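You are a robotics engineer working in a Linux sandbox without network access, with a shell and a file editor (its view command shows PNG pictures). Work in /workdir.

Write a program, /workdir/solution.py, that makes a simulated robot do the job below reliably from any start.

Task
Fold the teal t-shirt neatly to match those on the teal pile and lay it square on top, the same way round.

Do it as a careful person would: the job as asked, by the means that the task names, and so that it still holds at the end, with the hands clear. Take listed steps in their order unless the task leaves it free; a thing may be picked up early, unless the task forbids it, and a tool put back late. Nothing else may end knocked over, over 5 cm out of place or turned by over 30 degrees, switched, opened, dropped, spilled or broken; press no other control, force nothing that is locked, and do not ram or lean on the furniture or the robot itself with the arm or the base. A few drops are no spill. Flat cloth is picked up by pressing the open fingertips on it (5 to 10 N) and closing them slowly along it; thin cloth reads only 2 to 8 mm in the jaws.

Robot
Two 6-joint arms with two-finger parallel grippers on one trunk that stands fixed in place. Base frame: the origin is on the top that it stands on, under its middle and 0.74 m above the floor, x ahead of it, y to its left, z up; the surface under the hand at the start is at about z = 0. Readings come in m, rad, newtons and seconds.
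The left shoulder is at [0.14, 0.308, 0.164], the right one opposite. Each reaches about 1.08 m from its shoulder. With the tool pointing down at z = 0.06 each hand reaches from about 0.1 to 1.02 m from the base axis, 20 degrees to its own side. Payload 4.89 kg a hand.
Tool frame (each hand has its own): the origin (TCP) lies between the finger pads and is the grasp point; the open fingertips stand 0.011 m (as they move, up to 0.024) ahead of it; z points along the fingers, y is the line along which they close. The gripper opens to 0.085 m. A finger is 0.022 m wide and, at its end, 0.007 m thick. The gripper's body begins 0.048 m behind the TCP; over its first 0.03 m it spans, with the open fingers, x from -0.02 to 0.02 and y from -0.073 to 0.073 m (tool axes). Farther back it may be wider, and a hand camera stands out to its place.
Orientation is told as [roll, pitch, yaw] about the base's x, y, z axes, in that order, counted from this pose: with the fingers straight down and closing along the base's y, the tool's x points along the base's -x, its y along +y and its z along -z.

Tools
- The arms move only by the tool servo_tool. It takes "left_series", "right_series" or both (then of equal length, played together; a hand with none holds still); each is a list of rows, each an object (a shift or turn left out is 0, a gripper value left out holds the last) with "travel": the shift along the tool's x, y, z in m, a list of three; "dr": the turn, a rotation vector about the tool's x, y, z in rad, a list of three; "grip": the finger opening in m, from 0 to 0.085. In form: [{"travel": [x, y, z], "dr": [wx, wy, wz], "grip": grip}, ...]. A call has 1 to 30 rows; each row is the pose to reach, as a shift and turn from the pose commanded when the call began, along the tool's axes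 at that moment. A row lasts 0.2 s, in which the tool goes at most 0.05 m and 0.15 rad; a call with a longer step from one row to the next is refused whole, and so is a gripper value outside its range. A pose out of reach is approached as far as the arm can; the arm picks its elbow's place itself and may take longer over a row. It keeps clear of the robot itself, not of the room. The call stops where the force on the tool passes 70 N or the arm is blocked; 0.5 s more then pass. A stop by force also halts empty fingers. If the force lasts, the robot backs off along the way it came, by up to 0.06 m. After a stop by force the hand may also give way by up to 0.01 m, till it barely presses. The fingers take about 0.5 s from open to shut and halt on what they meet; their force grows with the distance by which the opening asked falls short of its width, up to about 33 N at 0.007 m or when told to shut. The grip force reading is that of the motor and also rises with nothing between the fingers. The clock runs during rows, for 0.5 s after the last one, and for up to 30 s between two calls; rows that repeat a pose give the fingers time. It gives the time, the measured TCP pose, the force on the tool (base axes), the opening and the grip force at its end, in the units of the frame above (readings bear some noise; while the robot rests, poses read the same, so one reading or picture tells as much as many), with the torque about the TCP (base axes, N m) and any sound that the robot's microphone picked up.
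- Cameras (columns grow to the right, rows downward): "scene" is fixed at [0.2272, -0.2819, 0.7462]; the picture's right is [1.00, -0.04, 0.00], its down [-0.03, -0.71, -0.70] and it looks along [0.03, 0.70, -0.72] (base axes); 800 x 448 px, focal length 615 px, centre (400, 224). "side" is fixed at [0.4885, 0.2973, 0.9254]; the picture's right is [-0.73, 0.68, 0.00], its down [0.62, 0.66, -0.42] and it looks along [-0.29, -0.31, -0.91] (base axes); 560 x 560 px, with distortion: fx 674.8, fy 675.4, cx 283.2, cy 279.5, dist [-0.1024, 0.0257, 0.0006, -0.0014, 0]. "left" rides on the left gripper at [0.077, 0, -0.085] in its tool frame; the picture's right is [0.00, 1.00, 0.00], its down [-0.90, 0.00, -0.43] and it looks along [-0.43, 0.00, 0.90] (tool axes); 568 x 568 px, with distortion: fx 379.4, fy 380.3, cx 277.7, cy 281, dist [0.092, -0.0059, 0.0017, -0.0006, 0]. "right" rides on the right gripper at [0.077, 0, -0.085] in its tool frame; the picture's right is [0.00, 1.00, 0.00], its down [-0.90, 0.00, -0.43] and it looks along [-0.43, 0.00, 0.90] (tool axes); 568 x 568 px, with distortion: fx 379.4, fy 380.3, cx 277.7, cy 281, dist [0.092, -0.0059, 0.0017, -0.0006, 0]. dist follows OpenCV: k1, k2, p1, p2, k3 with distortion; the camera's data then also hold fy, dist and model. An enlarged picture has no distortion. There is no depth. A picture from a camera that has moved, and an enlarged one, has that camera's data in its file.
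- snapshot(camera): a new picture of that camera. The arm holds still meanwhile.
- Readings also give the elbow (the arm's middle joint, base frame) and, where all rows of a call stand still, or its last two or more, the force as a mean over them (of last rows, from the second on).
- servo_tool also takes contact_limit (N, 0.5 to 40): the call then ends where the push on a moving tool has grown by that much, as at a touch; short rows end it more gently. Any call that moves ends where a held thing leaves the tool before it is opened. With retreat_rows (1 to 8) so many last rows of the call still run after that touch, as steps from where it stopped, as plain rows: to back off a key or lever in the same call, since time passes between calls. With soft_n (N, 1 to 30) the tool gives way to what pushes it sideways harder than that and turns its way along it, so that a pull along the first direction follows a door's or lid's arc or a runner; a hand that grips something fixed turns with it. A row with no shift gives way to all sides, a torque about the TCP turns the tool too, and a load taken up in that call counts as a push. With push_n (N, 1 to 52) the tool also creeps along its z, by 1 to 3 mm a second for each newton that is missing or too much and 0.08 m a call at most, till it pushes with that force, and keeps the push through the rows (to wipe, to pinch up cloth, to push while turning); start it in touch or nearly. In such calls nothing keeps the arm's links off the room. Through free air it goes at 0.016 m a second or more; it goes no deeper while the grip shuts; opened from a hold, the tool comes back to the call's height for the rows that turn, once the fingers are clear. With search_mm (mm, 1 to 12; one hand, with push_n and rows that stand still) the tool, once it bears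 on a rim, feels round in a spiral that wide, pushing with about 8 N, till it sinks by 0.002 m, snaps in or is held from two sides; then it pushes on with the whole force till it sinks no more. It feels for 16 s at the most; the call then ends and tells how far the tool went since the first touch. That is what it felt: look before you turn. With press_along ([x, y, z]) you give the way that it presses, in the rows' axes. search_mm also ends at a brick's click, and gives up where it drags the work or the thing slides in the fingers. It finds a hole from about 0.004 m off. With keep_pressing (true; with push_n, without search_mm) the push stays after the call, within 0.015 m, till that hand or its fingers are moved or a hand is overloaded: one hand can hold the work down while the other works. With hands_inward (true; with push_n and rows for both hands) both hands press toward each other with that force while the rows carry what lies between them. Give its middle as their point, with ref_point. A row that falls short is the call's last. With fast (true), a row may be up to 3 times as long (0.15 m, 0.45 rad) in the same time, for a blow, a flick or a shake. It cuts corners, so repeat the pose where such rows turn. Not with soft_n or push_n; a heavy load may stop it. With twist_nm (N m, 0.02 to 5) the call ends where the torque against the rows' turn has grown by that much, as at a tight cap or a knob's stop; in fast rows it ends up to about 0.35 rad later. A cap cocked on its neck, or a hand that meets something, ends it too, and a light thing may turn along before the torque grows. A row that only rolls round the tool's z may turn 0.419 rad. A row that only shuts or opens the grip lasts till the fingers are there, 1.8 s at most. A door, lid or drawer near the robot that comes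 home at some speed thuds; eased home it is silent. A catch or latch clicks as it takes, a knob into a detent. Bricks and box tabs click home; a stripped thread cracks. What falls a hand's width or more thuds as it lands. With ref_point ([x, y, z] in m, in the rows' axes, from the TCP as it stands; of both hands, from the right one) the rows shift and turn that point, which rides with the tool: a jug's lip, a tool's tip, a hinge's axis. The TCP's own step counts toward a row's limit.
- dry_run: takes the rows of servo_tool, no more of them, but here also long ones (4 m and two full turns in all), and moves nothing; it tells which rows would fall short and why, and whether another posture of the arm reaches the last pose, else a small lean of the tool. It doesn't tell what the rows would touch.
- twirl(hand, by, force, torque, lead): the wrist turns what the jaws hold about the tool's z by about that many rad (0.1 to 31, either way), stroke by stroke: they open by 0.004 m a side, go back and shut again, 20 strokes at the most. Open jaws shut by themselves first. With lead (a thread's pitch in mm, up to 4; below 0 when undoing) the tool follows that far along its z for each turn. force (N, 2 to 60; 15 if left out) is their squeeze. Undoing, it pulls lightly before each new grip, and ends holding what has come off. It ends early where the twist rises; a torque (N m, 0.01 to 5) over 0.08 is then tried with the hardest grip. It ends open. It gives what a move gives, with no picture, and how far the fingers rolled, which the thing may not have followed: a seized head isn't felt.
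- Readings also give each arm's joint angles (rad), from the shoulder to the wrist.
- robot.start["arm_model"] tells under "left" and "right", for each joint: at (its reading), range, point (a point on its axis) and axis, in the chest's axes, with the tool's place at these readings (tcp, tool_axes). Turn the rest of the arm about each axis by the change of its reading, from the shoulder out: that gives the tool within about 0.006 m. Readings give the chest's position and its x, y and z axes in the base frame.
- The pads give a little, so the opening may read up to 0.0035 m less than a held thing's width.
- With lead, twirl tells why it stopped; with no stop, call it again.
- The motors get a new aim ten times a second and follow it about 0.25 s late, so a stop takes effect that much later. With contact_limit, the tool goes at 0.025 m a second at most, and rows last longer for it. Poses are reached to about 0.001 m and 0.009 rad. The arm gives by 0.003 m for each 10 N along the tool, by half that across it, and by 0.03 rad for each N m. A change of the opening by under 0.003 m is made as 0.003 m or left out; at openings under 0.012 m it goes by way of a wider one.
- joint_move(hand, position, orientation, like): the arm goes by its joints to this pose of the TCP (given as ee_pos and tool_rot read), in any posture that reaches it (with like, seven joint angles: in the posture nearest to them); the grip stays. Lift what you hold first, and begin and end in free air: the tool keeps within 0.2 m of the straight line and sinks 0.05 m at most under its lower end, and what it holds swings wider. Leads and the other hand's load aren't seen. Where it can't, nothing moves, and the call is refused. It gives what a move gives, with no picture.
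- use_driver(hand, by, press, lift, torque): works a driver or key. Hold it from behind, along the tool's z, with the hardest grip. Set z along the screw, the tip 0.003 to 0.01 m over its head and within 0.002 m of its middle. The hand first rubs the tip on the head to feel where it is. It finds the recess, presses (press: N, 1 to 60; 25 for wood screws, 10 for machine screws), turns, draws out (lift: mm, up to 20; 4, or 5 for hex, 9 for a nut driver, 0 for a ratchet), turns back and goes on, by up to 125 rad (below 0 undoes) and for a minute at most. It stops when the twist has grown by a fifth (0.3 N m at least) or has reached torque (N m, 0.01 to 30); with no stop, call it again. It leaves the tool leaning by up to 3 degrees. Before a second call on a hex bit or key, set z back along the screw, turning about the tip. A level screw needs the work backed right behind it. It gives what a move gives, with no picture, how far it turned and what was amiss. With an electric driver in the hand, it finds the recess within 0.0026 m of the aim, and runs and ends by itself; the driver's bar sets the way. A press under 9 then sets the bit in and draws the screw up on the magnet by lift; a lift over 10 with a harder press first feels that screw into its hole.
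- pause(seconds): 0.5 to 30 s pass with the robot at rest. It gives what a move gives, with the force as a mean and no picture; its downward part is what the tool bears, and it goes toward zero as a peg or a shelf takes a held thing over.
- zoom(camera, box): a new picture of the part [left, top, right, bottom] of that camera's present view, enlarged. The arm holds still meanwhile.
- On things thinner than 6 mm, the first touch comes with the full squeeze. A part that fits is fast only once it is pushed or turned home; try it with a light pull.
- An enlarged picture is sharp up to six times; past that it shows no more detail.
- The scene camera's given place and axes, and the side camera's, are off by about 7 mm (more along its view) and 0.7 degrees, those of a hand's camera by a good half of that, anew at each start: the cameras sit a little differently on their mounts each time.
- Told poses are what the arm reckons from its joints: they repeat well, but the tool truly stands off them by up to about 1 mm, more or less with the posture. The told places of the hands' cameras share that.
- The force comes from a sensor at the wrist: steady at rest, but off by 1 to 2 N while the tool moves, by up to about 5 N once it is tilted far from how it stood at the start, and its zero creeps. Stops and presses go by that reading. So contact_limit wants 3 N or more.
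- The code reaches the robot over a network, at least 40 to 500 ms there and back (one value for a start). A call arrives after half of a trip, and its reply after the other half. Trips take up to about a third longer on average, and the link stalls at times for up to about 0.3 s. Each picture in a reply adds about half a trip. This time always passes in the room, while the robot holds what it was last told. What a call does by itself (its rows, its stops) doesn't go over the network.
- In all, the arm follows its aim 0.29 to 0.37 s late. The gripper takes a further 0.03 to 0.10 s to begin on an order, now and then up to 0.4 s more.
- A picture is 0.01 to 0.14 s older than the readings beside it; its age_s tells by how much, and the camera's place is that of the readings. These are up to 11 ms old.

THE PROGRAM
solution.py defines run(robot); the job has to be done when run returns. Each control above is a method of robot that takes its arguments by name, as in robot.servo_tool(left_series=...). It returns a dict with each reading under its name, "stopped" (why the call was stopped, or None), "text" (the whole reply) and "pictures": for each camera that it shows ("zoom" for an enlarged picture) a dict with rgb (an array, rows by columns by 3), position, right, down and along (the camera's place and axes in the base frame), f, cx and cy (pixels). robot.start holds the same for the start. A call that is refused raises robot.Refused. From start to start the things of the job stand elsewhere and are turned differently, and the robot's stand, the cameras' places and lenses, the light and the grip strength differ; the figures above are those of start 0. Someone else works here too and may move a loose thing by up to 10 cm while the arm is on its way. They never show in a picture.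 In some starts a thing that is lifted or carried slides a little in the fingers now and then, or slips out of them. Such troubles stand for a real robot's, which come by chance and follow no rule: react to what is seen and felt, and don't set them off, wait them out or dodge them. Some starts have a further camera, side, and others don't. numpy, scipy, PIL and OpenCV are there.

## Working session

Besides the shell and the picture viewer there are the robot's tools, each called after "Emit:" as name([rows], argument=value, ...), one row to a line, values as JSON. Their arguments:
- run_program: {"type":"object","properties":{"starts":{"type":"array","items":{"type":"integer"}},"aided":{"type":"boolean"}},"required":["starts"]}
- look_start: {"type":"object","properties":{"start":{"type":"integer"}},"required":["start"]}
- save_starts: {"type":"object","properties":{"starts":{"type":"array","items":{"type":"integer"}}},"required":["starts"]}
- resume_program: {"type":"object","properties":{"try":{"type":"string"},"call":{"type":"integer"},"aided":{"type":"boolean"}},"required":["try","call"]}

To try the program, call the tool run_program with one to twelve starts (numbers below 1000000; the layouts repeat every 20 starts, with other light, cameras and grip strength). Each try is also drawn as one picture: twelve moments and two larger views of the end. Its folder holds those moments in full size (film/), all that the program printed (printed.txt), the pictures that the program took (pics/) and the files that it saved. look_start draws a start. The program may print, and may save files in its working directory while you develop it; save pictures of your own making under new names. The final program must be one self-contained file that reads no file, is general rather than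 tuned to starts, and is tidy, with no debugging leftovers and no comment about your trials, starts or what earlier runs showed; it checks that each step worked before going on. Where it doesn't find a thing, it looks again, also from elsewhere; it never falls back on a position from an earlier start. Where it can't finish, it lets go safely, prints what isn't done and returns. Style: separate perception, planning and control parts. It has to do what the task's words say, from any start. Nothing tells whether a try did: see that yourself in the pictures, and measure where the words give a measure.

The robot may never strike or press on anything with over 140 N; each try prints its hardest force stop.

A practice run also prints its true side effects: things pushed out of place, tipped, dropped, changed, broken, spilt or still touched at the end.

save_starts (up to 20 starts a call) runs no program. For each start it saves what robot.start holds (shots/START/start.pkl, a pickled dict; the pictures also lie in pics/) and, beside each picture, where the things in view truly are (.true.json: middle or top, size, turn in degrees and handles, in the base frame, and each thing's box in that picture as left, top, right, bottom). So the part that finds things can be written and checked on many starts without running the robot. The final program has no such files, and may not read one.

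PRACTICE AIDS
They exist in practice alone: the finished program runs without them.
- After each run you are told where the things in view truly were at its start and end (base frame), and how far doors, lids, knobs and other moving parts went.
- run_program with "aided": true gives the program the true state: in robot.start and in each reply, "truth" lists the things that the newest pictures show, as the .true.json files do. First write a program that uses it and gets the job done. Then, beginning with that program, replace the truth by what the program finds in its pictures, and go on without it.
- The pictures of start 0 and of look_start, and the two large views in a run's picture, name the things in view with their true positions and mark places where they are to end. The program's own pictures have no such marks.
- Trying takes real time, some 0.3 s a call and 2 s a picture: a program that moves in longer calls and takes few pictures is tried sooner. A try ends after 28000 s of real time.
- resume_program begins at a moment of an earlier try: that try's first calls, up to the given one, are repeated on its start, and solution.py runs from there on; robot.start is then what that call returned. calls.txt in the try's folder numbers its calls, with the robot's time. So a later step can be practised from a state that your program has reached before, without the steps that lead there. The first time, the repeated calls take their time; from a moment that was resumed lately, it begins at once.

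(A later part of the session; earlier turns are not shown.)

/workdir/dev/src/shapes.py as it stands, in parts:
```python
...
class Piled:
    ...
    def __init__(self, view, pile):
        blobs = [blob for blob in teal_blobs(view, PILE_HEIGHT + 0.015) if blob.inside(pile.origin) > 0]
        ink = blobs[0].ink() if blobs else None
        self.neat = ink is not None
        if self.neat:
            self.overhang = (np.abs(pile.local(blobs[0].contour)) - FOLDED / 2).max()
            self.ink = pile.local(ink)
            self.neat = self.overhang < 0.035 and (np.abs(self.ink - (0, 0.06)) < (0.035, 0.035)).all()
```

```bash
cd /workdir; cat dev/src/moves.py dev/src/planner.py
```

```text
from arms import *
# ======================================================================================================
# Planning: handling cloth
# ======================================================================================================

# anchor: where the inner finger holds the cloth still; angle: heading from there to the outer finger;
# thick: how high the cloth lies under the inner finger; press: force, or 0 for a light touch;
# surface: height of what the cloth lies on; bite: the least thickness that a good pinch has
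Grasp = namedtuple("Grasp", "anchor angle opening thick press surface bite", defaults=(0.004, 0, 0.0, 0.0008))


def sag(height, length, friction=0.6):
    """By how much cloth that is dragged from a height falls short of its flat length."""
    if height >= length:
        return length
    lifted = np.sqrt((1 + friction ** 2) * height ** 2 + 2 * friction * height * length) - friction * height
    scale = friction * (length - lifted)
    return lifted - scale * np.arcsinh(lifted / scale)


class Moves(Route):
    """The things that the hands do with cloth, as legs of a route."""

    HOVER = 0.11

    def __init__(self, cell, poses, first=None):
        """first names a hand that goes ahead of the other on ways through free air."""
        super().__init__(cell, poses)
        self.first = first

    def lean(self, hand, toward, amount, yaw=None):
        """Roll that points the fingers toward a heading."""
        return amount * np.sin(toward - (self.at(hand)[YAW] if yaw is None else yaw))

    def travel(self, goals):
        """Through free air."""
        low = [h for h in goals if self.at(h)[Z] < self.HOVER - 0.01 and "at" in goals[h]]
        if low:
            self.to({h: dict(z=self.HOVER, firm=1) for h in low}, step=0.06)
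        for part in ([self.first], HANDS) if self.first in goals and len(goals) > 1 else (HANDS,):
            self.to({h: goals[h] for h in part if h in goals}, step=0.11, turn=0.36, curved=True)
        return self

    def pinch(self, grasps, yaws, idle=None, pitches=None, firm=2):
        """Sets the fingertips on the cloth; the outer finger sweeps along it to the inner one.
        idle is the goal of a hand that does not pinch."""
        press, bite = max((grasp.press, grasp.bite) for grasp in grasps.values())
        skim = 0.0 if press else 0.0015

        def poses(shut, lift):
            goals = {}
            for hand, grasp in grasps.items():
                width = grasp.opening * (1 - shut)
                place = grasp.anchor + width / 2 * direction(grasp.angle)
                roll = self.lean(hand, grasp.angle, (skim - grasp.thick) / max(width, 0.025), yaws[hand])
                goals[hand] = dict(at=(*place, grasp.surface + (grasp.thick + skim) / 2 + lift), roll=roll,
                                   pitch=pitches[hand] if pitches else 0, yaw=yaws[hand], firm=firm,
                                   grip=width if width > 0.012 else 0)
            return goals

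        above = poses(0, self.HOVER)
        if len(grasps) == 2 and np.linalg.norm(grasps[LEFT].anchor - grasps[RIGHT].anchor) < 0.2:
            self.travel({h: {**above[h], "at": np.add(above[h]["at"], (0, side * 0.06, 0.04))}
                         for h, side in zip(HANDS, (1, -1))})
        self.travel({**(idle or {}), **above}).wait().cut(watch=tuple(grasps))
        self.to(poses(0, 0.025), rows=2).to(poses(0, 0.02)).to(poses(0, 0.004)).cut()
        self.to(poses(0, 0), rows=4 if press else 2)
        for shut in np.linspace(0, 1, 7)[1:]:
            self.to(poses(shut, 0))
        self.to(poses(1, 0.0002))
        if press:
            self.cut(options={"push_n": press}, thickness=bite)
        return self.to(poses(1, 0.002)).to(poses(1, 0.012))

    def release(self, headings, stroke=0.03, pleat=None):
        """Opens so that each hand's held edge falls toward its heading, and strokes it down.
        pleat names a hand that holds a pleat instead: it keeps its lean and does not stroke."""
        ways = {h: np.r_[direction(away), 0] for h, away in headings.items()}
        rolls = {h: self.at(h)[ROLL] * (np.ones(2) if h == pleat else np.array([0.3, 0])) for h in ways}
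        strokes = {h: 0.005 * way if h == pleat else stroke * way + (0, 0, 0.004) for h, way in ways.items()}
        self.to({h: dict(at=self.at(h)[:3] + 0.02 * way + (0, 0, 0.003), grip=0.04, load=0, roll=rolls[h][0])
                 for h, way in ways.items()}, rows=2)
        self.to({h: dict(at=self.at(h)[:3] + 0.003 * way) for h, way in ways.items()})
        self.to({h: dict(at=self.at(h)[:3] + strokes[h], roll=rolls[h][1]) for h in ways}, rows=2)
        return self.to({h: dict(z=self.at(h)[Z] + 0.05) for h in ways}, rows=2)

    def drag(self, ends, lengths, way, heights, lag, leans, rows, surface=0.0):
        """Lowers hanging cloth along a heading. Laid flat, it would have the hands at ends; it touches
        down lag short of that. heights gives each hand's first and last height, leans the first and last lean."""
        for share in np.linspace(0, 1, rows + 1)[1:]:
            goals = {}
            for hand, (top, bottom) in heights.items():
                z = bottom + (top - bottom) * (1 - share) ** 1.3
                short = sag(z, lengths[hand]) + lag * (1 - share)
                goals[hand] = dict(at=(*(ends[hand] - short * direction(way)), surface + z), load=z * (share < 0.5),
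                                   roll=self.lean(hand, way, np.interp(share, (0, 1), leans)))
            self.to(goals, step=0.07)
        return self

    def fold(self, ends, toward, height, rows, lean):
        """Swings held edges over to their ends and lets go; toward is the heading from there to the crease."""
        starts = {h: self.at(h)[:3].copy() for h in ends}
        for angle in np.linspace(0, np.pi, rows + 1)[1:]:
            share, goals = (1 - np.cos(angle)) / 2, {}
            for hand, end in ends.items():
                span = np.r_[end, height] - starts[hand]
                arch = 0.85 * max(np.linalg.norm(span[:2]) / 2 - 0.01, 0) * np.sin(angle)
                goals[hand] = dict(at=starts[hand] + share * span + (0, 0, arch),
                                   roll=self.lean(hand, toward, lean * angle / np.pi))
            self.to(goals, step=0.07)
        return self.wait().cut().release(dict.fromkeys(ends, toward + np.pi))
from moves import *
# ======================================================================================================
# Planning: the steps of the job
# ======================================================================================================


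class Planner:
    """Turns what was seen into plans that begin where the hands are."""

    CAMERA = np.array([0.077, 0.0, -0.096])
    CAMERA_AXES = np.array([[0.0, 1.0, 0.0], [-0.903, 0.0, -0.43], [-0.43, 0.0, 0.903]]).T
    # Places (x, y, z, roll, pitch, yaw) where an idle hand is out of the way
    PARKS = {LEFT: [(0.36, 0.62, 0.4, 0, -0.8, -1.3), (0.5, 0.47, 0.55, 0, -0.5, 0), (0.35, 0.38, 0.6, 0, -0.8, 1.0)],
             RIGHT: [(0.35, -0.45, 0.45, 0, 0, 0), (0.35, -0.38, 0.6, 0, -0.8, -1.0)]}
    BULGE = 0.008
    HEM_SHORT = 0.058
    PACKET_GRIP = 0.078, 0.058
    AHEAD = 0.016

    def __init__(self, cell, poses, can_follow):
        self.cell, self.poses, self.can_follow = cell, poses, can_follow

    def choose(self, build, *choices, enough=0.0, first=None):
        """The cheapest plan over all combinations of choices; one that costs less than enough ends the search."""
        def attempt(choice, ahead):
            moves = Moves(self.cell, self.poses, ahead)
            build(moves, *choice)
            return self.cell.plan(moves), choice

        def workable(plan):
            return plan.margin > 0.02 or self.can_follow(plan)

        options = []
        for choice in itertools.product(*choices):
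            options.append(attempt(choice, first))
            if options[-1][0].cost < enough and workable(options[-1][0]):
                return options[-1][0]
        best = min(options, key=lambda option: option[0].cost)[1]
        options += [attempt(best, h) for h in HANDS if h != first]
        plans = sorted((plan for plan, _ in options if plan.margin > -0.012), key=lambda plan: plan.cost)
        for plan in plans[:8]:
            if plan.cost >= enough and workable(plan):
                return plan
        if not plans or plans[0].margin < 0:
            raise Setback("the arms have no room")
        return plans[0]

    # Where things go

    def beside_pile(self, shirt, outline, margin):
        """Moves a placement to the left till an outline is clear of the pile."""
        while covers(self.cell.pile, shirt.world(traced(outline)), margin).any():
            shirt = Placement(shirt.origin + (0, 0.005), shirt.angle)
        return shirt

    def layout(self):
        """Where the shirt is to lie face down: one crease near the wall, and the collar to the right,
        with room for a finger between it and the pile."""
        shirt = Placement((min(self.cell.wall - 0.068, 0.62) - FOLDED[0] / 2, -0.12), np.pi / 2)
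        return self.beside_pile(shirt, [(-0.09, -0.015), (0.09, -0.015)] + SLEEVE + FLANK, 0.02)

    def diagonal(self):
        """Where the right hand is to lay its sleeve down when the shirt is doubled along a diagonal."""
        sleeve = np.array([min(self.cell.wall - 0.053, 0.64), -0.2])
        shirt = Placement(sleeve + (-0.222, 0.114), 0.77)
        outline = np.vstack([sided(SLEEVE[:2], -1), COLLAR, SLEEVE])
        return sleeve + self.beside_pile(shirt, outline, 0.015).origin - shirt.origin

    def midway(self):
        """An x well clear of both the robot and the wall."""
        return min(self.cell.wall - 0.2, 0.46)

    # Looking

    def viewpoint(self, hand, region, other=None, yaws=(0, -0.35, 0.35, -0.7, 0.7), shift=(0, 0), lowest=0.51):
        """Goal from which a hand's camera best sees places on the table; other is the other hand's place."""
        middle = np.r_[(region.min(0) + region.max(0)) / 2, 0]
        back, height, pitch, yaw = np.array(list(itertools.product(
            np.arange(-3, 4) * 0.04, np.arange(lowest, 0.72, 0.05), np.arange(-3, 7) * 0.1, yaws))).T
        cameras = middle + np.c_[shift[X] - back, np.full_like(back, shift[Y]), height]
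        axes = tool_axes(np.c_[0 * yaw, pitch, yaw])
        tips = np.c_[cameras - axes @ self.CAMERA, 0 * yaw, pitch, yaw, np.full_like(yaw, OPEN)]
        local = (np.c_[region, np.zeros(len(region))] - cameras[:, None]) @ (axes @ self.CAMERA_AXES)
        across, down = local[..., 0] / local[..., 2], local[..., 1] / local[..., 2]
        beyond = np.max([np.abs(across) - 0.66, -0.66 - down, down - 0.1, 0 * down], axis=(0, 2))
        room, ends = self.cell.room(hand, tips_to_tcp(tips))
        if other is not None:
            others = self.cell.room(HANDS[hand == LEFT], tips_to_tcp(np.array([other])))[1]
            room = np.minimum(room, self.cell.between(ends, others))
        cost = 30 * beyond + 6 * (back / height) ** 2 + 2 * height + 0.3 * yaw ** 2 + 300 * np.maximum(0.03 - room, 0)
        return dict(at=tips[cost.argmin()], firm=60, load=0)

    def look(self, left_region, right_region, shift=(0, 0), **limits):
        """Each camera goes over its region; shift moves the left one aside."""
        left = self.viewpoint(LEFT, left_region, shift=shift, **limits)
        goals = {LEFT: left, RIGHT: self.viewpoint(RIGHT, right_region, left["at"], **limits)}
        return self.choose(lambda moves: moves.travel(goals).wait())

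    def glance(self, yaw, height):
        """Both cameras look at the table ahead of them, turned by a yaw."""
        regions = [(self.cell.wall - 0.2, y) + rectangle((0.1, 0.1)) for y in (0.2, -0.2)]
        return self.look(*regions, yaws=(yaw,), lowest=height)

    # Unfolding

    def _trail(self, moves, y, yaw):
        """The right hand hangs the shirt at a y and trails its lowest corner onto the table."""
        x = self.midway()
        moves.surcharge += 60 * (0.3 - y)
        moves.to({RIGHT: dict(at=(x, y - 0.1, 0.45), yaw=(moves.at(RIGHT)[YAW] + yaw) / 2, pitch=-0.3, firm=2),
                  LEFT: dict(at=(0.40, 0.66, 0.42), yaw=0, pitch=-0.2, firm=1)}, step=0.09, curved=True)
        moves.to({RIGHT: dict(at=(x, y, 0.62), yaw=yaw, pitch=-0.7)}, step=0.06).wait(2)
        moves.to({RIGHT: dict(at=(x, y - 0.12, 0.50))}, rows=4)
        view = self.viewpoint(LEFT, (x, y - 0.05) + rectangle((0.22, 0.3)), yaws=(-0.4,), lowest=0.41)
        moves.to({RIGHT: dict(at=(x, y - 0.38, 0.36), pitch=-0.4), LEFT: view}, rows=7, step=0.08).wait()

    def hang(self, tip, yaw, mirrored=False):
        """The right hand picks the shirt up by a tip and trails it with a yaw; a sleeve that lies
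        mirrored is given another half turn."""
        across = tip.angle + np.pi / 2
        grasps = {RIGHT: Grasp(tip.place - 0.022 * direction(tip.angle) - 0.025 * direction(across), across, 0.05, 0.006)}

        def hang(moves, y, flip, park):
            moves.surcharge = 60 * (flip != mirrored)
            moves.pinch(grasps, self.cell.yaws(grasps, [flip]), {LEFT: dict(at=park, firm=1)}, firm=12).cut()
            moves.to({RIGHT: dict(at=(*(moves.at(RIGHT)[:2] + (0.44, 0.1)) / 2, 0.2), firm=2)}, step=0.07)
            self._trail(moves, y, yaw)

        return self.choose(hang, (0.28, 0.2, 0.12), (0, 1), self.PARKS[LEFT], first=LEFT)

    def hang_again(self, yaw):
        return self.choose(self._trail, (0.28, 0.2, 0.12), [yaw])

    def take_tail(self, tip):
        """The left hand takes the trailing corner, and both hands hold the shirt up, still slack."""
        grasps = {LEFT: Grasp(tip.place - 0.03 * direction(tip.angle), tip.angle, 0.05, 0.002, press=8)}
        span = np.clip(np.linalg.norm(np.r_[grasps[LEFT].anchor, 0] - tcp_to_tips(self.poses[RIGHT])[:3]), 0.3, 0.5)
        x, y = self.diagonal() - (0.25, 0)

        def take(moves, flip):
            yaws = self.cell.yaws(grasps, [flip])
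            moves.surcharge = 5 * abs(yaws[LEFT] - tip.angle + np.pi / 2 + 0.5)
            moves.pinch(grasps, yaws).to({LEFT: dict(z=0.12)}, step=0.06)
            moves.to({LEFT: dict(at=(x, y + span, 0.4), yaw=yaws[LEFT] + wrap(np.pi / 2 - tip.angle), pitch=0),
                      RIGHT: dict(at=(x, y, 0.4), pitch=-0.4, yaw=0.7)}, step=0.06)

        return self.choose(take, (0, 1))

    def lay_diagonal(self):
        """Lays the taut shirt out, doubled along the line between the hands; the right one lets go and looks."""
        x, y = self.diagonal()
        region = np.array([(x, y), (x - 0.3, y + 0.08), (x - 0.38, y + 0.35), (x - 0.1, y + 0.45)])

        def lay(moves):
            moves.to({h: dict(at=(x - 0.35, moves.at(h)[Y], 0.34), load=0.3) for h in HANDS}, rows=4).wait()
            moves.to({h: dict(at=(x, moves.at(h)[Y], 0.02), pitch=-0.2, load=0) for h in HANDS}, rows=10)
            moves.release({RIGHT: -np.pi / 2})
            moves.travel({RIGHT: self.viewpoint(RIGHT, region, moves.at(LEFT))}).wait()

        return self.choose(lay)

    # Folding

    def fold_far_side(self, by_collar, by_hem, side):
        """Hangs the shirt by the shoulder, where the crease is to be, and by the hem corner of the same side,
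        and lays it down toward the wall with that side folded over. by_collar and by_hem place the shirt;
        by_hem is None where the left hand holds the hem corner already."""
        anchors = {RIGHT: np.array([0.088, 0.04]), LEFT: np.subtract(HEM, (0.03, 0.02) if by_hem else 0.021)}
        grasps = {RIGHT: Grasp(by_collar.world(anchors[RIGHT] * (side, 1)), by_collar.angle + side * np.pi / 2,
                               0.04, 0.0, press=8)}
        if by_hem:
            grasps[LEFT] = Grasp(by_hem.world(anchors[LEFT] * (side, 1)), by_hem.angle + side * np.pi / 2, 0.05)
        turns = {h: wrap((side > 0) * np.pi - (grasps[h].angle if h in grasps else np.pi / 2)) for h in HANDS}
        goal = self.layout()
        ends = {h: goal.world(anchors[h] * (-1, 1) - (0, 0.004 * (h == LEFT))) for h in HANDS}
        lengths = {LEFT: anchors[LEFT][0] + HALF_WIDTH, RIGHT: anchors[RIGHT][0] + TIP[0]}
        heights = {h: np.array([lengths[RIGHT] + 0.05, 0.04]) + anchors[h][0] - anchors[RIGHT][0] for h in HANDS}
        crease, flap = goal.origin[X] + FOLDED[0] / 2, anchors[LEFT][0] - FOLDED[0] / 2 - self.BULGE

        def lay(moves, lag, lean, *flips):
            moves.surcharge = 300 * (0.055 - lag) + 40 * lean
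            yaws = self.cell.yaws(grasps, flips)
            if by_hem:
                moves.pinch({LEFT: grasps[LEFT]}, yaws)
            idle = None if by_hem else {LEFT: dict(roll=moves.lean(LEFT, -np.pi / 2, 0.4))}
            moves.pinch({RIGHT: grasps[RIGHT]}, yaws, idle)
            moves.to({h: dict(z=0.08, pitch=0) for h in HANDS}, rows=2).cut()
            x = ends[RIGHT][X] - lengths[RIGHT] - lag
            starts = {h: np.array([x + 0.02 * (h == LEFT), ends[h][Y], heights[h][0]]) for h in HANDS}
            moves.to({h: dict(at=(0.38, *starts[h][1:] - (0, 0.1)), yaw=moves.at(h)[YAW] + turns[h], roll=0)
                      for h in HANDS}, step=0.07, turn=0.2)
            moves.to({h: dict(at=(0.34, *starts[h][1:] + (0, 0.02)), load=lengths[h]) for h in HANDS}, rows=3)
            moves.to({h: dict(at=starts[h] + (0.02, 0, 0.01)) for h in HANDS}, step=0.04)
            moves.to({h: dict(at=starts[h]) for h in HANDS}, rows=2).cut()
            moves.drag(ends, lengths, 0.0, heights, lag, (0, lean), 11)
            for share, arch in ((0.5, 0.9), (0.85, 0.55), (1, 0)):
                moves.to({LEFT: dict(at=(crease - share * flap, ends[LEFT][Y], 0.012 + arch * flap),
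                                     roll=moves.lean(LEFT, 0, 0.45)),
                          RIGHT: dict(at=(*ends[RIGHT] - (0.006, 0), 0.014))}, rows=2, step=0.06)
            moves.wait().cut().release({LEFT: np.pi, RIGHT: 0}, 0.04, pleat=RIGHT)

        return self.choose(lay, (0.055, 0.035, 0.015), (0.1, 0.3), *[(0, 1)] * len(grasps), enough=30)

    def fold_near_side(self, near, far):
        """Pulls the open side straight and folds it over, parallel to the far crease."""
        sleeve, hem, outward = np.array([0.24, 0.118]), np.subtract(HEM, 0.02), far.angle + np.pi / 2
        grasps = {LEFT: Grasp(near.hem.world(hem), outward, 0.04), RIGHT: Grasp(near.sleeve.world(sleeve), outward, 0.04)}
        middle, corner = far.local(near.collar.origin)[0], far.local(grasps[LEFT].anchor)
        straight = {LEFT: corner, RIGHT: np.array([middle, corner[1] - hem[1]]) + sleeve}
        width = 0.8 * FOLDED[0] + 0.4 * middle
        ends = {h: far.world((2 * width - u + self.BULGE, d)) for h, (u, d) in straight.items()}

        def fold(moves, lean, *flips):
            moves.surcharge = 50 * (0.45 - lean)
            moves.pinch(grasps, self.cell.yaws(grasps, flips))
            moves.to({h: dict(at=(*far.world(straight[h]), 0.02)) for h in HANDS}, step=0.015)
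            moves.fold(ends, outward, 0.014, 7, lean)

        return self.choose(fold, (0.45, 0.25, 0.1), (0, 1), (0, 1))

    def fold_hem(self, strip):
        """Folds the hem up to just short of the collar: turning the packet over shifts it the rest of the way."""
        box, anchors = strip.box, [corner - (np.sign(corner[0]) * 0.03, 0.02) for corner in strip.hem_corners()]
        crease = (np.mean(anchors, 0)[1] - strip.size[1] / 2 + self.HEM_SHORT) / 2

        def fold(moves, skew, lean, order, *flips):
            moves.surcharge = 50 * (0.45 - lean) + 40 * skew
            places = dict(zip(HANDS, anchors[::order]))
            grasps = {h: Grasp(box.world((u, d)), box.angle + (h == RIGHT) * skew * np.sign(u), 0.04, press=9)
                      for h, (u, d) in places.items()}
            moves.pinch(grasps, self.cell.yaws(grasps, flips))
            moves.fold({h: box.world((u + 0.004 * np.sign(u), 2 * crease - d)) for h, (u, d) in places.items()},
                       box.angle, 0.022, 12, lean)

        return self.choose(fold, (0, 0.4, 0.8), (0.45, 0.2), (1, -1), (0, 1), (0, 1), enough=35)

    def lay_on_pile(self, packet):
        """Takes the packet by its shoulders, so that it turns over as it hangs, and lays it face up on the pile."""
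        box, pile, (aside, inset) = packet.box, self.cell.pile, self.PACKET_GRIP
        edge, outward, forward = packet.shoulders(aside), box.angle + np.pi, pile.angle + np.pi
        length, turn = packet.size[1] / 2 + edge - inset, wrap(pile.angle - outward)
        top, sides, d = length + 0.015, {LEFT: 1, RIGHT: -1}, inset - edge
        grasps = {h: Grasp(box.world((side * aside, d)), outward, inset + 0.018, 0.007, press=8, bite=0.005)
                  for h, side in sides.items()}
        apart = {h: side * (aside + 0.002) for h, side in sides.items()}
        ends = {h: pile.world((-apart[h], d - self.AHEAD)) for h in HANDS}

        def lay(moves, late, leans, flip, tilt):
            moves.surcharge = 4000 * late + 40 * abs(leans[0] - leans[1]) + 30 * tilt + 30 * (1 - flip)
            moves.steadiness = 25
            yaws = self.cell.yaws(grasps, (1, flip))
            pitches = {h: (0.4 * (h == RIGHT) - tilt) * np.cos(box.angle - np.pi / 2 - yaws[h]) for h in HANDS}
            moves.pinch(grasps, yaws, pitches=pitches)
            for z in np.linspace(0.25, 1, 4) * (top + 0.02):
                moves.to({h: dict(at=(*box.world((apart[h], d + 0.8 * sag(z, length))), z), roll=0) for h in HANDS}, 2)
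            moves.cut()
            first = np.mean([moves.at(h)[:2] for h in HANDS], 0)
            last = np.mean(list(ends.values()), 0) - (length - late) * direction(forward)
            bend = (first + last) / 2 + (0.1, 0)
            for share in np.linspace(0, 1, 15)[1:]:
                eased = (1 - np.cos(np.pi * share)) / 2
                turned, z = turn * min(1.25 * eased, 1), PILE_HEIGHT + top + 0.02 * np.sin(np.pi * share)
                frame = Placement((1 - eased) ** 2 * first + 2 * eased * (1 - eased) * bend + eased ** 2 * last,
                                  box.angle + turned)
                moves.to({h: dict(at=(*frame.world((apart[h], 0)), z), yaw=yaws[h] + turned, load=length,
                                  roll=moves.lean(h, outward, leans[0] * eased, yaws[h])) for h in HANDS}, step=0.08)
            moves.wait().cut()
            moves.drag(ends, dict.fromkeys(HANDS, length), forward, dict.fromkeys(HANDS, (top, 0.022)), -late,
                       -np.array(leans), 9, PILE_HEIGHT)
            moves.wait().cut().release(dict.fromkeys(HANDS, forward), 0.035)

        return self.choose(lay, (0, 0.012, 0.025), [(0.4, 0.45), (0.6, 0.45), (0.4, 0.15)], (1, 0), (0.2, 0.4, 0.6),
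                           enough=33)

    # Starting over

    def pluck(self):
        """A hand lifts what lies on the pile, by its middle."""
        pile = self.cell.pile

        def pluck(moves, hand, flip, park):
            other = HANDS[hand == LEFT]
            grasps = {hand: Grasp(pile.world((-0.025, -0.03)), pile.angle + np.pi / 2, 0.05, 0.0, 8, PILE_HEIGHT + 0.018)}
            moves.pinch(grasps, self.cell.yaws(grasps, [flip]), {other: dict(at=self.PARKS[other][park], firm=1)})
            moves.to({hand: dict(z=0.3)})

        return self.choose(pluck, HANDS, (0, 1), (0, 1))

    def put_down(self, hand):
        """One hand lays what it holds on the free part of the table, the held part to the left."""
        x, other = self.midway(), HANDS[hand == LEFT]
        y = self.beside_pile(Placement((x, 0.0), np.pi / 2), [(0.12, -0.08), (-0.12, -0.08)], 0.03).origin[Y]

        def down(moves, yaw, park):
            moves.to({other: dict(grip=OPEN, load=0)}, rows=2).travel({other: dict(at=park, firm=1)})
            moves.to({hand: dict(z=max(moves.at(hand)[Z], 0.3), roll=0, load=0, firm=1)}, step=0.06)
            moves.to({hand: dict(at=(x, y, 0.52), yaw=yaw, pitch=-0.4)}, step=0.06, curved=True).wait(2)
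            moves.to({hand: dict(at=(x, y + 0.12, 0.16))}, step=0.06)
            moves.to({hand: dict(at=(x, y + 0.3, 0.016), pitch=0)}, rows=5)
            moves.release({hand: np.pi / 2})

        return self.choose(down, (0.35, 0.0, 0.8), self.PARKS[other])

    def open_hands(self):
        def release(moves):
            moves.to({h: dict(grip=0.05) for h in HANDS}, rows=3)
            moves.to({h: dict(z=max(moves.at(h)[Z], Moves.HOVER), roll=0) for h in HANDS})

        return self.choose(release)
```

```bash
cd /workdir; cat dev/src/driver.py dev/src/job.py; cat dev/fake.py dev/allfake.sh dev/spy.py dev/build.py
```

```text
from planner import *
# ======================================================================================================
# Control: the arms
# ======================================================================================================


class Driver:
    """Plays rows of TCP poses and keeps track of what was commanded."""

    def __init__(self, robot):
        self.robot, self.reading = robot, robot.start
        self.poses = {h: self._measured(h) for h in HANDS}

    def holds(self, hand, thickness=0.0008):
        return self.poses[hand][GRIP] == 0 and self.reading[hand + "_opening"] > thickness

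    def play(self, poses, **options):
        """Returns why the move ended early, or None. A few rows on the way may fall short."""
        goals, shortfalls = np.stack([poses[h] for h in HANDS], 1), 0
        while len(goals):
            rows, owners = self._steps(goals, 1.0 if options else 3.0)
            count = int(np.ceil(len(rows) / np.ceil(len(rows) / 30)))
            short = self._call(dict(zip(HANDS, rows[:count].swapaxes(0, 1))), options)
            if self.reading["stopped"]:
                return self.reading["stopped"]
            goals = goals[owners[short - 1] + 1:] if short else goals[owners[count]:] if count < len(rows) else ()
            shortfalls += bool(short)
            if short and (shortfalls > 3 or not len(goals)) and self._miss(rows[short - 1]) > 0.015:
                return "a hand fell short"
        return None

    def pull_taut(self):
        """Moves the left hand away from the right one till the cloth pulls; returns their distance."""
        poses = {h: np.repeat(self.poses[h][None], 24, 0) for h in HANDS}
        poses[LEFT][:, Y] += np.linspace(0.005, 0.12, 24)
        self.play(poses, contact_limit=3.0)
        return np.linalg.norm(np.subtract(*(tcp_to_tips(self.poses[h])[:3] for h in HANDS)))

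    def open_in_place(self):
        self.play({h: np.tile(np.r_[self.poses[h][:GRIP], 0.05], (3, 1)) for h in HANDS})

    def can_follow(self, plan):
        """Asks the robot whether a plan is within its reach."""
        stride = int(np.ceil((len(plan.poses[LEFT]) - 1) / 30))
        for first in range(1, stride + 1):
            try:
                series = {h + "_series": self._series(h, plan.poses[h][first::stride]) for h in HANDS}
                if "fall short" in self.robot.dry_run(**series)["text"]:
                    return False
            except self.robot.Refused:
                continue
        return True

    def _measured(self, hand, yaw_near=0.0):
        roll, pitch, yaw = self.reading[hand + "_tool_rot"]
        return np.r_[self.reading[hand + "_ee_pos"], roll, pitch, yaw_near + wrap(yaw - yaw_near),
                     min(self.reading[hand + "_opening"], OPEN)]

    def _miss(self, goals):
        misses = np.array([self._measured(h, goal[YAW]) - goal for h, goal in zip(HANDS, goals)])
        return max(np.linalg.norm(misses[:, :3], axis=1).max(), np.abs(misses[:, ROLL:GRIP]).max() / 7)

    @staticmethod
    def _length(steps):
        """The longest of some steps, in plain rows of servo_tool."""
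        return max(np.linalg.norm(steps[:, :3], axis=1).max() / 0.049, np.abs(steps[:, ROLL:GRIP]).sum(1).max() / 0.148)

    def _steps(self, goals, stretch):
        """Rows that are short enough for servo_tool, and the goal that each leads to."""
        rows, owners = [np.array([self.poses[h] for h in HANDS])], []
        for index, goal in enumerate(goals):
            count = int(self._length(goal - rows[-1]) / stretch) + 1
            rows += list(np.linspace(rows[-1], goal, count + 1)[1:])
            owners += [index] * count
        return np.array(rows[1:]), owners

    def _series(self, hand, poses):
        """Rows of servo_tool for TCP poses."""
        path = np.vstack([self.poses[hand], poses])
        axes = tool_axes(path[:, ROLL:GRIP])
        travel = (path[1:, :3] - path[0, :3]) @ axes[0]
        turns = Rotation.from_matrix(axes[0].T @ axes[1:]).as_rotvec()
        series = [{"travel": t.tolist(), "dr": r.tolist()} for t, r in zip(travel, turns)]
        for row, before, grip in zip(series, path[:, GRIP], poses[:, GRIP]):
            if abs(grip - before) > 1e-6:
                row["grip"] = float(np.clip(grip, 0, OPEN))
        return series

    def _call(self, poses, options):
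        """One call of servo_tool; returns the number of the row that fell short, or 0."""
        arguments = dict(options)
        steps = {h: np.diff(np.vstack([self.poses[h], poses[h]]), axis=0) for h in HANDS}
        for hand in [h for h in HANDS if np.abs(steps[h]).max() > 1e-7] or [RIGHT]:
            arguments[hand + "_series"] = self._series(hand, poses[hand])
            if self._length(steps[hand]) > 1.007:
                arguments["fast"] = True
        self.reading = self.robot.servo_tool(**arguments)
        stopped, short = self.reading["stopped"], re.search(r"hand out of reach.*?rows? (\d+)", self.reading["text"])
        short = int(short[1]) if short and self._miss([poses[h][-1] for h in HANDS]) > 0.005 else 0
        for hand in HANDS:
            goal = poses[hand][short - 1].copy()
            now = self._measured(hand, goal[YAW])
            if stopped or short or "push_n" in options:
                goal[:GRIP] = now[:GRIP]
            if stopped:
                goal[GRIP] = now[GRIP] * (now[GRIP] > 0.025)
            self.poses[hand] = goal
        return short
from driver import *
# ======================================================================================================
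# Control: the job
# ======================================================================================================

HEAP, HALF, STRIP, PACKET, PILED = range(5)


class Job:
    """Looks, decides what the shirt needs next, and has it done."""

    STEPS = 20
    EDGE_HEIGHTS = 0.005, 0.005, 0.007, 0.012, 0.012
    HANGING_YAWS = 0.35, 0.75, 0.1

    def __init__(self, robot):
        self.robot, self.driver = robot, Driver(robot)
        self.cell = Cell(robot.start, min(find_wall(View(robot.start["pictures"][h]) for h in HANDS), default=0.6))
        self.planner = Planner(self.cell, self.driver.poses, self.driver.can_follow)
        self.region = np.array([[0.14, -0.1], [0.14, 0.5], [0.58, -0.1], [0.58, 0.5]])
        self.stage, self.offsets = HEAP, None

    # Moving

    def perform(self, plan, blob=None):
        """Plays a plan. Before a pinch the cloth must still lie as in blob; shut fingers must hold some."""
        for piece in plan.pieces:
            trouble = self.driver.play(piece.poses, **piece.options)
            if trouble:
                raise Setback(trouble)
            for hand in HANDS:
                if piece.poses[hand][-1, GRIP] == 0 and not self.driver.holds(hand, piece.thickness):
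                    raise Setback(f"the {hand} hand has no hold of the shirt")
            for hand in piece.watch if blob else ():
                pose = self.driver.poses[hand]
                if abs(pose[PITCH]) < 0.75 and blob.mismatch(self.view(hand), pose[:2]) > 0.5:
                    raise Setback("the shirt has moved")

    def let_go(self):
        """Frees both hands, laying down first whatever hangs from them."""
        high = [h for h in HANDS if self.driver.holds(h) and self.driver.poses[h][Z] > 0.12]
        try:
            if high:
                self.stage = HEAP
                self.perform(self.planner.put_down(high[0]))
            elif any(self.driver.poses[h][GRIP] < 0.03 for h in HANDS):
                self.perform(self.planner.open_hands())
        except (Setback, self.robot.Refused):
            self.driver.open_in_place()

    # Looking

    def picture(self, hand):
        return self.robot.snapshot(camera=hand)["pictures"][hand]

    def view(self, hand):
        return View(self.picture(hand), self.offsets[hand])

    def calibrate(self):
        """Finds how the hand cameras sit, and then the wall, from a few views of the table."""
        shots = [(hand, self.robot.start["pictures"][hand]) for hand in HANDS]
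        for yaw, height in ((0.9, 0.3), (0, 0.55), (-0.9, 0.36)):
            self.perform(self.planner.glance(yaw, height))
            shots += [(hand, self.picture(hand)) for hand in HANDS]
        self.offsets = camera_offsets(shots, self.cell.wall)
        walls = find_wall(View(picture, self.offsets[hand]) for hand, picture in shots)
        self.cell.wall = np.median(walls or self.cell.wall)

    def pile_region(self):
        if self.cell.pile:
            return self.cell.pile.world(rectangle(FOLDED, 0.04))
        return np.array([[0.1, -0.55], [0.1, 0], [0.55, -0.55], [0.55, 0]])

    def shirt_in(self, hand):
        blobs = teal_blobs(self.view(hand), self.EDGE_HEIGHTS[self.stage], self.cell.pile)
        return blobs[0] if blobs else None

    def survey(self):
        """Looks from above till the pile is known and the whole shirt is in view; returns its blob, if any.
        Where the shirt hides a part of the pile, the pile's last place is kept."""
        blob = None
        for shift in ((0, 0), (0, 0), (0, -0.2), (0, 0.2), (0.15, 0), (-0.1, 0)):
            self.perform(self.planner.look(self.region + ((0, 0) if blob else shift),
                                           self.pile_region() + ((0, 0) if self.cell.pile else shift)))
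            self.cell.pile = find_pile(self.view(RIGHT)) or self.cell.pile
            blob = self.cell.pile and self.shirt_in(LEFT)
            if blob:
                self.region = blob.surroundings(0.03 if blob.whole else 0.1)
                if blob.whole:
                    break
        if not self.cell.pile:
            raise Setback("the pile is not to be seen")
        return blob

    # Steps

    def hang(self, blob):
        """Hangs the shirt by a sleeve if one shows, else by the tip that lies most freely on the table."""
        sleeve = OpenSleeve(blob)
        if sleeve.shirt.score > 0.8:
            return self.perform(self.planner.hang(sleeve.tip, self.HANGING_YAWS[0], sleeve.side > 0), blob)
        self.perform(self.planner.look(self.region, self.pile_region(), (0, 0.25 if blob.centre[Y] < 0.3 else -0.2)))
        tips = [tip for tip in flat_tips(blob, self.shirt_in(LEFT) or blob) if not covers(self.cell.pile, tip.place, 0.04)]
        if not tips:
            raise Setback("the shirt shows no corner")
        return self.perform(self.planner.hang(tips[0], self.HANGING_YAWS[0]), blob)

    def find_tail(self):
        """The corner of the hanging shirt that trails on the table; it is trailed anew till it lies open."""
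        for yaw in (*self.HANGING_YAWS[1:], None):
            tail, x = self.shirt_in(LEFT), self.driver.poses[RIGHT][X]
            if not tail or not tail.tips():
                raise Setback("no corner trails on the table")
            tip = max(tail.tips(), key=lambda tip: tip.place[Y] - 0.3 * abs(tip.place[X] - x))
            if yaw is None or Corner(tail, tip).open:
                return tip
            self.perform(self.planner.hang_again(yaw))

    def unfold(self, blob):
        """Opens the heap out between a sleeve and the opposite hem corner, and folds its far side."""
        self.stage = HEAP
        self.hang(blob)
        self.perform(self.planner.take_tail(self.find_tail()))
        if not 0.44 < self.driver.pull_taut() < 0.62:
            raise Setback("the hands do not hold opposite corners")
        self.perform(self.planner.lay_diagonal())
        blob = self.shirt_in(RIGHT)
        sleeve = blob and OpenSleeve(blob)
        if not sleeve or not sleeve.found:
            self.perform(self.planner.put_down(LEFT))
            raise Setback("no sleeve lies open")
        if sleeve.side < 0:
            raise Setback("the sleeve is in the wrong hand")
        self.fold_far_side(blob, sleeve.shirt, None, sleeve.side)

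    def fold_far_side(self, blob, by_collar, by_hem, side):
        self.perform(self.planner.fold_far_side(by_collar, by_hem, side), blob)
        self.stage = HALF
        self.region = self.planner.layout().world([(-0.12, -0.03), (-0.12, 0.51), (0.2, 0.51), (0.3, 0.11)])

    def fold_near_side(self, blob, near, far):
        self.stage, self.region = STRIP, far.world(rectangle((FOLDED[0], LENGTH), 0.03) + (FOLDED[0] / 2, LENGTH / 2))
        self.perform(self.planner.fold_near_side(near, far), blob)

    def fold_hem(self, strip):
        self.stage = PACKET
        self.region = strip.box.world(rectangle(FOLDED, 0.03) + (0, (FOLDED[1] - strip.size[1]) / 2))
        self.perform(self.planner.fold_hem(strip), strip.blob)

    def lay_on_pile(self, packet):
        self.perform(self.planner.lay_on_pile(packet), packet.blob)
        self.stage = PILED

    def advance(self, blob):
        """Does the next step for the shirt as it lies on the table."""
        bundle, face_down = Bundle(blob), blob.ink() is None
        if self.stage >= PACKET and face_down and bundle.is_packet:
            return self.lay_on_pile(bundle)
        if self.stage >= STRIP and face_down and bundle.is_strip:
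            return self.fold_hem(bundle)
        near = max((OpenSide(blob, side) for side in (1, -1)),
                   key=lambda near: near.found + near.shirt.score + 0.2 * (near.side > 0 and face_down))
        if not near.found:
            return self.unfold(blob)
        far = FarCrease(blob, near) if self.stage >= HALF and face_down and near.side > 0 else None
        if far and far.neat:
            return self.fold_near_side(blob, near, far.line)
        return self.fold_far_side(blob, near.collar, near.hem, near.side)

    def inspect(self):
        """Moves the hands clear and looks at the pile; a shirt that does not lie neatly is taken off again."""
        self.perform(self.planner.look(self.region, self.pile_region()))
        if not Piled(self.view(RIGHT), self.cell.pile).neat:
            self.stage = HEAP
            self.perform(self.planner.pluck())
            raise Setback("the shirt does not lie neatly on the pile")

    def step(self):
        """One step toward the end; True once the shirt lies neatly on the pile."""
        if self.offsets is None:
            self.calibrate()
        blob = self.survey() if self.stage < PILED else None
        if blob:
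            self.advance(blob)
        elif self.stage < PACKET:
            raise Setback("the shirt is not to be seen")
        if blob and self.stage < PILED:
            return False
        self.inspect()
        return True

    def work(self):
        for _ in range(self.STEPS):
            try:
                if self.step():
                    print("The shirt lies folded on the pile.")
                    return
            except (Setback, self.robot.Refused) as trouble:
                print("Letting go and looking again:", trouble)
                self.let_go()
        print("Not done: the shirt is not folded and laid on the pile.")


def run(robot):
    Job(robot).work()
"""kinematic stand-in for the robot with drawn pictures of an ideal shirt"""
import sys,os,pickle,json,glob,numpy as np,cv2
sys.path[:0]=['/workdir/dev','/workdir/dev/src']
from arms import *
class Refused(Exception): pass
PILES={0:(0.231,-0.193,-65),1:(0.285,-0.275,-70),2:(0.359,-0.25,-118),3:(0.276,-0.252,-80),4:(0.31,-0.231,-91),5:(0.302,-0.407,-94),6:(0.297,-0.156,-64),7:(0.317,-0.326,-72),8:(0.22,-0.18,-93),9:(0.318,-0.351,-117),10:(0.216,-0.146,-84),11:(0.292,-0.238,-99),12:(0.34,-0.42,-95),13:(0.281,-0.236,-66),14:(0.304,-0.284,-109),15:(0.185,-0.202,-68),16:(0.3,-0.27,-90),17:(0.22,-0.141,-107),18:(0.422,-0.403,-62),19:(0.267,-0.168,-83)}
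class Fake:
    Refused=Refused; fake=True
    def __init__(s,k):
        s.k=k; s.start=pickle.load(open(f'/workdir/shots/{k}/start.pkl','rb')); s.t=0
        s.p={h:np.array(s.start[h+'_ee_pos']) for h in HANDS}; s.R={h:tool_axes(s.start[h+'_tool_rot']) for h in HANDS}; s.o={h:.085 for h in HANDS}
        s.heap=None
        for f in glob.glob(f'/workdir/shots/{k}/pics/*.true.json'):
            for t in json.load(open(f))['things']:
                if t['name']=='teal t-shirt': s.heap=t
        s.released={}
    def servo_tool(s,left_series=None,right_series=None,fast=False,**k):
        for h,rows in(('left',left_series),('right',right_series)):
            if rows is None: continue
            assert len(rows)<=30; n=len(rows); p0,R0=s.p[h],s.R[h]
            for r in rows[:12 if 'contact_limit' in k else None]:
                p=p0+R0@r['travel']; R=R0@Rotation.from_rotvec(r['dr']).as_matrix(); m=3 if fast else 1
                assert np.linalg.norm(p-s.p[h])<=0.05*m and Rotation.from_matrix(s.R[h].T@R).magnitude()<=0.15*m
                if s.o[h]==0 and r.get('grip',0)>0: s.released[h]=s.p[h]+0.024*s.R[h][:,2]
                s.p[h],s.R[h]=p,R; s.o[h]=r.get('grip',s.o[h])
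        s.t+=0.2*n+0.8
        r={'stopped':'contact' if 'contact_limit' in k else None,'text':'','time':round(s.t,1)}
        for h in HANDS:
            r[h+'_ee_pos']=s.p[h].tolist(); r[h+'_tool_rot']=Rotation.from_matrix(s.R[h]@TOOL_DOWN).as_euler('xyz').tolist()
            r[h+'_opening']=max(0.006,round(s.o[h],3)); r[h+'_contact_force']=[0,0,0]
        return r
    def dry_run(s,**k): return {'text':'every row is in reach'}
    def shape(s):
        tips={h:(s.p[h]+0.024*s.R[h][:,2])[:2] for h in HANDS}; t=s.tag; w=FOLDED[0]/2
        if t in('shirt0','aside','cal') or not s.job.cell.pile:
            if s.heap: c,S=np.array(s.heap['centre'][:2]),np.array(s.heap['own_corners'][3][:2])
            else: c,S=np.array([.3,.15]),np.array([.25,.29])
            a=heading(S-c); return [c+(np.linalg.norm(S-c)+0.013 if i==0 else 0.09)*direction(a+i*np.pi/6) for i in range(12)]
        if t=='tail': return tips['right']+np.array([[.01,.40],[.07,.3],[.08,.1],[-.08,.1],[-.06,.32]])
        if t=='diag':
            S1,H2=s.released['right'][:2],tips['left']; a=heading(H2-S1)-np.arctan2(.17+.26,.45-.125)
            P=Placement(S1+(-0.222,0.114),0.77)
            return P.world([(-.273,.112),(-.163,.045)]+COLLAR+SLEEVE+FLANK[:2])
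        if t in('pile','piled','oblique'): return [(9,9),(9.1,9),(9,9.1)]
        g=s.job.planner.layout() if not hasattr(s,'g') else s.g; s.g=g
        if t=='shirt1': return g.world([(-w,.028)]+COLLAR+SLEEVE+FLANK[:2]+[(-w,LENGTH)])
        L=LENGTH if t=='shirt2' else 0.24
        return g.world([(-w,.02),(-.058,0),(.058,0),(w,.02),(w,L),(-w,L)])
    def snapshot(s,camera):
        p=dict(s.start['pictures'][camera]); R=s.R[camera]
        p.update(position=s.p[camera]+R@(.077,0,-.085),right=R@(0,1,0),down=R@(-.903,0,-.43),along=R@(-.43,0,.903)); im=np.zeros((568,568,3),np.uint8); im[:]=(170,160,130); p['rgb']=im
        v=View(p)
        def draw(poly,z,col): poly=traced(list(poly)+[poly[0]]); cv2.fillPoly(im,[np.int32(v.project(np.c_[poly,np.full(len(poly),z)])*16)],col,shift=4)
        x,y,a=PILES[s.k]; P=Placement((x,y),np.radians(a-90))
        draw(P.world(rectangle((.2,.232))),.035,(30,110,105)); draw(P.world(rectangle((.08,.05))+(0,.07)),.035,(200,200,190))
        if s.tag not in('pile','piled'): draw(np.array(s.shape()),.005,(30,110,105))
        return {'pictures':{camera:p}}
PILES.update({12:(0.341,-0.41,-103),16:(0.285,-0.274,-64),8:(0.22,-0.18,-100)})
if __name__=='__main__':
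    import importlib; m=importlib.import_module(sys.argv[1])
    for k in map(int,sys.argv[2:]):
        os.system(f'rm -rf /tmp/f_start{k}'); os.makedirs(f'/tmp/f_start{k}'); os.chdir(f'/tmp/f_start{k}'); m.run(Fake(k))
#!/bin/bash
# allfake.sh module starts...
m=$1; shift; cd /workdir/dev
printf "%s\n" "$@" | OMP_NUM_THREADS=1 xargs -P2 -n1 python fake.py $m >/dev/null
for k in "$@"; do echo "== $k $(grep -E '^  plan' /tmp/f_start$k/log.txt | awk '$6<0.012 || $4>60 {printf "%s:%s/%s", $2,$4,$6; for(i=7;i<=NF-2;i++) printf " %s",$i; printf " | "}') $(grep -E 'END|ABORT|Error|SETBACK' /tmp/f_start$k/log.txt | cut -c1-80 | tr '\n' ' ')"; grep why /tmp/f_start$k/log.txt | grep -v ^start | cut -c7-190 | head -${WHY:-4}; done
"""development wrapper round the robot: logs calls to log.txt, keeps the truth, pickles pictures"""
import time,os,pickle,numpy as np
def log(*w):
    with open('log.txt','a') as f: print(*[np.round(x,3).tolist() if isinstance(x,(np.ndarray,float,np.floating)) else x for x in w],file=f)
class Spy:
    def __init__(s,robot):
        s.r=robot; s.start=robot.start; s.Refused=robot.Refused; s.n=0; s.t=robot.start.get('time',0); s.truth=robot.start.get('truth'); s.tag='pic'
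        s.k=int(os.getcwd().split('start')[-1].split('_')[0]); s.last=robot.start; s.offsets={}
    def shirt(s):
        for t in s.truth or []:
            if t['name']=='teal t-shirt': return t
    def __getattr__(s,name):
        def f(**k):
            t=time.time(); s.n+=1
            if getattr(s.r,'fake',None) is True: s.r.tag=s.tag
            r=getattr(s.r,name)(**k)
            if r.get('truth'): s.truth=r['truth']
            msg=f"[{s.n} {name[:5]}] {time.time()-t:.0f}s"
            if 'left_ee_pos' in r:
                n=len(k.get('left_series') or k.get('right_series') or [])
                msg+=f" n{n} sim {r['time']-s.t:.1f} t={r['time']} "+' '.join(f"{h[0]} {np.round(r[h+'_ee_pos'],3).tolist()} {np.round(r[h+'_tool_rot'],1).tolist()} F{r[h+'_contact_force']} o{r[h+'_opening']}" for h in('left','right')).replace(', ',',')
                s.t=r['time']; s.last=r
                if r['stopped']: msg+='\n     !! STOP '+r['stopped'][:160]
                for l in r['text'].split('\n'):
                    if 'out of reach' in l or 'sound' in l or 'heard' in l: msg+='\n     !! '+l[:200]
            if name=='dry_run': msg+=' '+r['text'][:200].replace('\n',' | ')
            for c,p in r.get('pictures',{}).items():
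                pickle.dump({'pic':p,'offset':s.offsets.get(c,np.zeros(6)),'truth':r.get('truth'),'reading':{a:b for a,b in s.last.items() if a not in('pictures',)}},open(f'{s.n:03d}_{s.tag}.pkl','wb')); msg+=f' {s.tag}'
                sh=s.shirt()
                if sh and r.get('truth'): msg+=' '+str({a:b for a,b in sh.items() if a not in('name','box','corners')}).replace(', ',',').replace("'",'')
            log(msg)
            return r
        return f
"""joins src into one file: build.py [out]"""
import re,sys
parts=[]
for n in 'basics vision shapes arms moves planner driver job'.split():
    s=open(f'/workdir/dev/src/{n}.py').read()
    if n!='basics': s=s.split('\n',1)[1]
    parts.append(s.strip('\n'))
t='\n\n\n'.join(parts)+'\n'
open(sys.argv[1] if len(sys.argv)>1 else '/workdir/solution.py','w').write(t)
print(len(t.split('\n')),'lines; long:',[i+1 for i,l in enumerate(t.split('\n')) if len(l)>120])
```

```bash
cd /workdir/dev; sed -i 's/if blob.inside(pile.origin) > 0\]/if blob.inside([pile.origin]) > 0]/' src/shapes.py; time WHY=2 ./allfake.sh plain 0 1 2 3 4 5 6 7 8 9 10 11 12 13 14 15 16 17 18 19 | cut -c1-420
```

```text
== 0 lay_on_pile:72/0.011 (0,(0.4,0.45),1,0.4) l-0.4..-0.4 r0.0..0.0 |  END stage 4 t 112.8 setbacks 0 
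== 1  END stage 4 t 113.4 setbacks 0 
== 2 fold_hem:37/0.011 (0,0.45,-1,0,0) l0.0..0.1 r-0.5..-0.4 |  END stage 4 t 113.2 setbacks 0 
== 3 fold_hem:163/0.004 (0.8,0.2,-1,0,0) l0.0..0.0 r-0.3..-0.5 | lay_on_pile:86/0.005 (0,(0.6,0.45),1,0.4) l-0.5..-0.5 r-0.1..-0.1 |  END stage 4 t 124.2 setbacks 0 
why right 42-42/45 [0.37, -0.09, 0.05, 0.0, -0.3, 0.8, 0.04] room 0.007 slack 0.42 wall 0.215 pile 0.007(9) between 0.013 (10,10)
why left 7-13/63 [0.37, -0.06, 0.04, 0.09, -0.5, -0.0, 0.08] room 0.005 slack 0.65 wall 0.242 pile 0.005(9) between 0.030 (10,10)
== 4 fold_hem:43/0.004 (0,0.45,-1,0,0) l0.0..0.1 r-0.5..-0.4 | lay_on_pile:86/0.002 (0,(0.4,0.45),1,0.2) l-0.3..-0.3 r0.2..0.2 |  END stage 4 t 112.8 setbacks 0 
why right 42-42/45 [0.43, -0.08, 0.05, 0.0, -0.4, -0.0, 0.04] room 0.004 slack 0.54 wall 0.276 pile 0.004(9) between 0.036 (10,10)
why left 7-13/63 [0.43, -0.06, 0.04, 0.09, -0.3, -0.0, 0.08] room 0.002 slack 0.71 wall 0.255 pile 0.002(9) between 0.024 (10,10)
== 5 fold_hem:82/0.014 (0.8,0.45,-1,0,0) l0.0..-0.1 r-0.3..-0.8 | lay_on_pile:76/0.014 (0,(0.4,0.45),1,0.6) l-0.6..-0.6 r-0.1..-0.5 |  END stage 4 t 124.4 setbacks 0 
== 6 fold_hem:58/0.009 (0.4,0.45,-1,0,0) l0.0..0.2 r-0.4..-0.5 | lay_on_pile:34/0.008 (0,(0.4,0.45),1,0.2) l-0.3..-0.3 r0.2..0.2 |  END stage 4 t 112.8 setbacks 0 
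why right 31-31/63 [0.6, 0.18, 0.26, -0.01, 0.2, -0.02, 0.0] room 0.008 slack 0.05 wall 0.032 pile 0.353(9) between 0.032 (10,10)
== 7  END stage 4 t 112.4 setbacks 0 
== 8 lay_on_pile:79/0.011 (0,(0.4,0.45),1,0.4) l-0.4..-0.4 r-0.1..-0.1 |  END stage 4 t 114.8 setbacks 0 
== 9  END stage 4 t 114.2 setbacks 0 
== 10 fold_hem:197/0.002 (0.8,0.2,-1,0,0) l0.1..0.0 r-0.2..-0.5 |  END stage 4 t 113.4 setbacks 0 
== 11 fold_hem:49/0.004 (0,0.45,-1,0,0) l0.0..-0.1 r-0.5..-0.5 | lay_on_pile:81/0.005 (0,(0.4,0.45),1,0.4) l-0.5..-0.5 r-0.1..-0.1 |  END stage 4 t 114.2 setbacks 0 
why right 42-42/45 [0.43, -0.11, 0.05, 0.0, -0.4, 0.0, 0.04] room 0.004 slack 0.49 wall 0.239 pile 0.004(9) between 0.020 (10,10)
why left 7-13/63 [0.43, -0.09, 0.04, 0.09, -0.5, 0.0, 0.08] room 0.005 slack 0.65 wall 0.239 pile 0.005(9) between 0.029 (10,6)
== 12 fold_hem:79/0.016 (0.8,0.45,-1,0,0) l0.0..-0.1 r-0.3..-0.8 |  END stage 4 t 114.4 setbacks 0 
== 13 lay_on_pile:64/0.013 (0,(0.4,0.45),1,0.4) l-0.4..-0.4 r0.0..0.0 |  END stage 4 t 113.2 setbacks 0 
== 14  END stage 4 t 114.2 setbacks 0 
== 15  END stage 4 t 120.8 setbacks 0 
== 16 fold_hem:154/0.005 (0.8,0.2,-1,0,0) l0.1..0.0 r-0.3..-0.5 | lay_on_pile:71/0.013 (0,(0.6,0.45),1,0.6) l-0.5..-0.6 r-0.1..-0.2 |  END stage 4 t 113.4 setbacks 0 
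== 17 lay_on_pile:39/0.009 (0,(0.4,0.45),1,0.2) l-0.3..-0.3 r0.2..0.2 |  END stage 4 t 121.2 setbacks 0 
== 18  END stage 4 t 112.8 setbacks 0 
== 19  END stage 4 t 112.6 setbacks 0 
real	3m51.843s
user	7m14.463s
sys	0m8.479s
```

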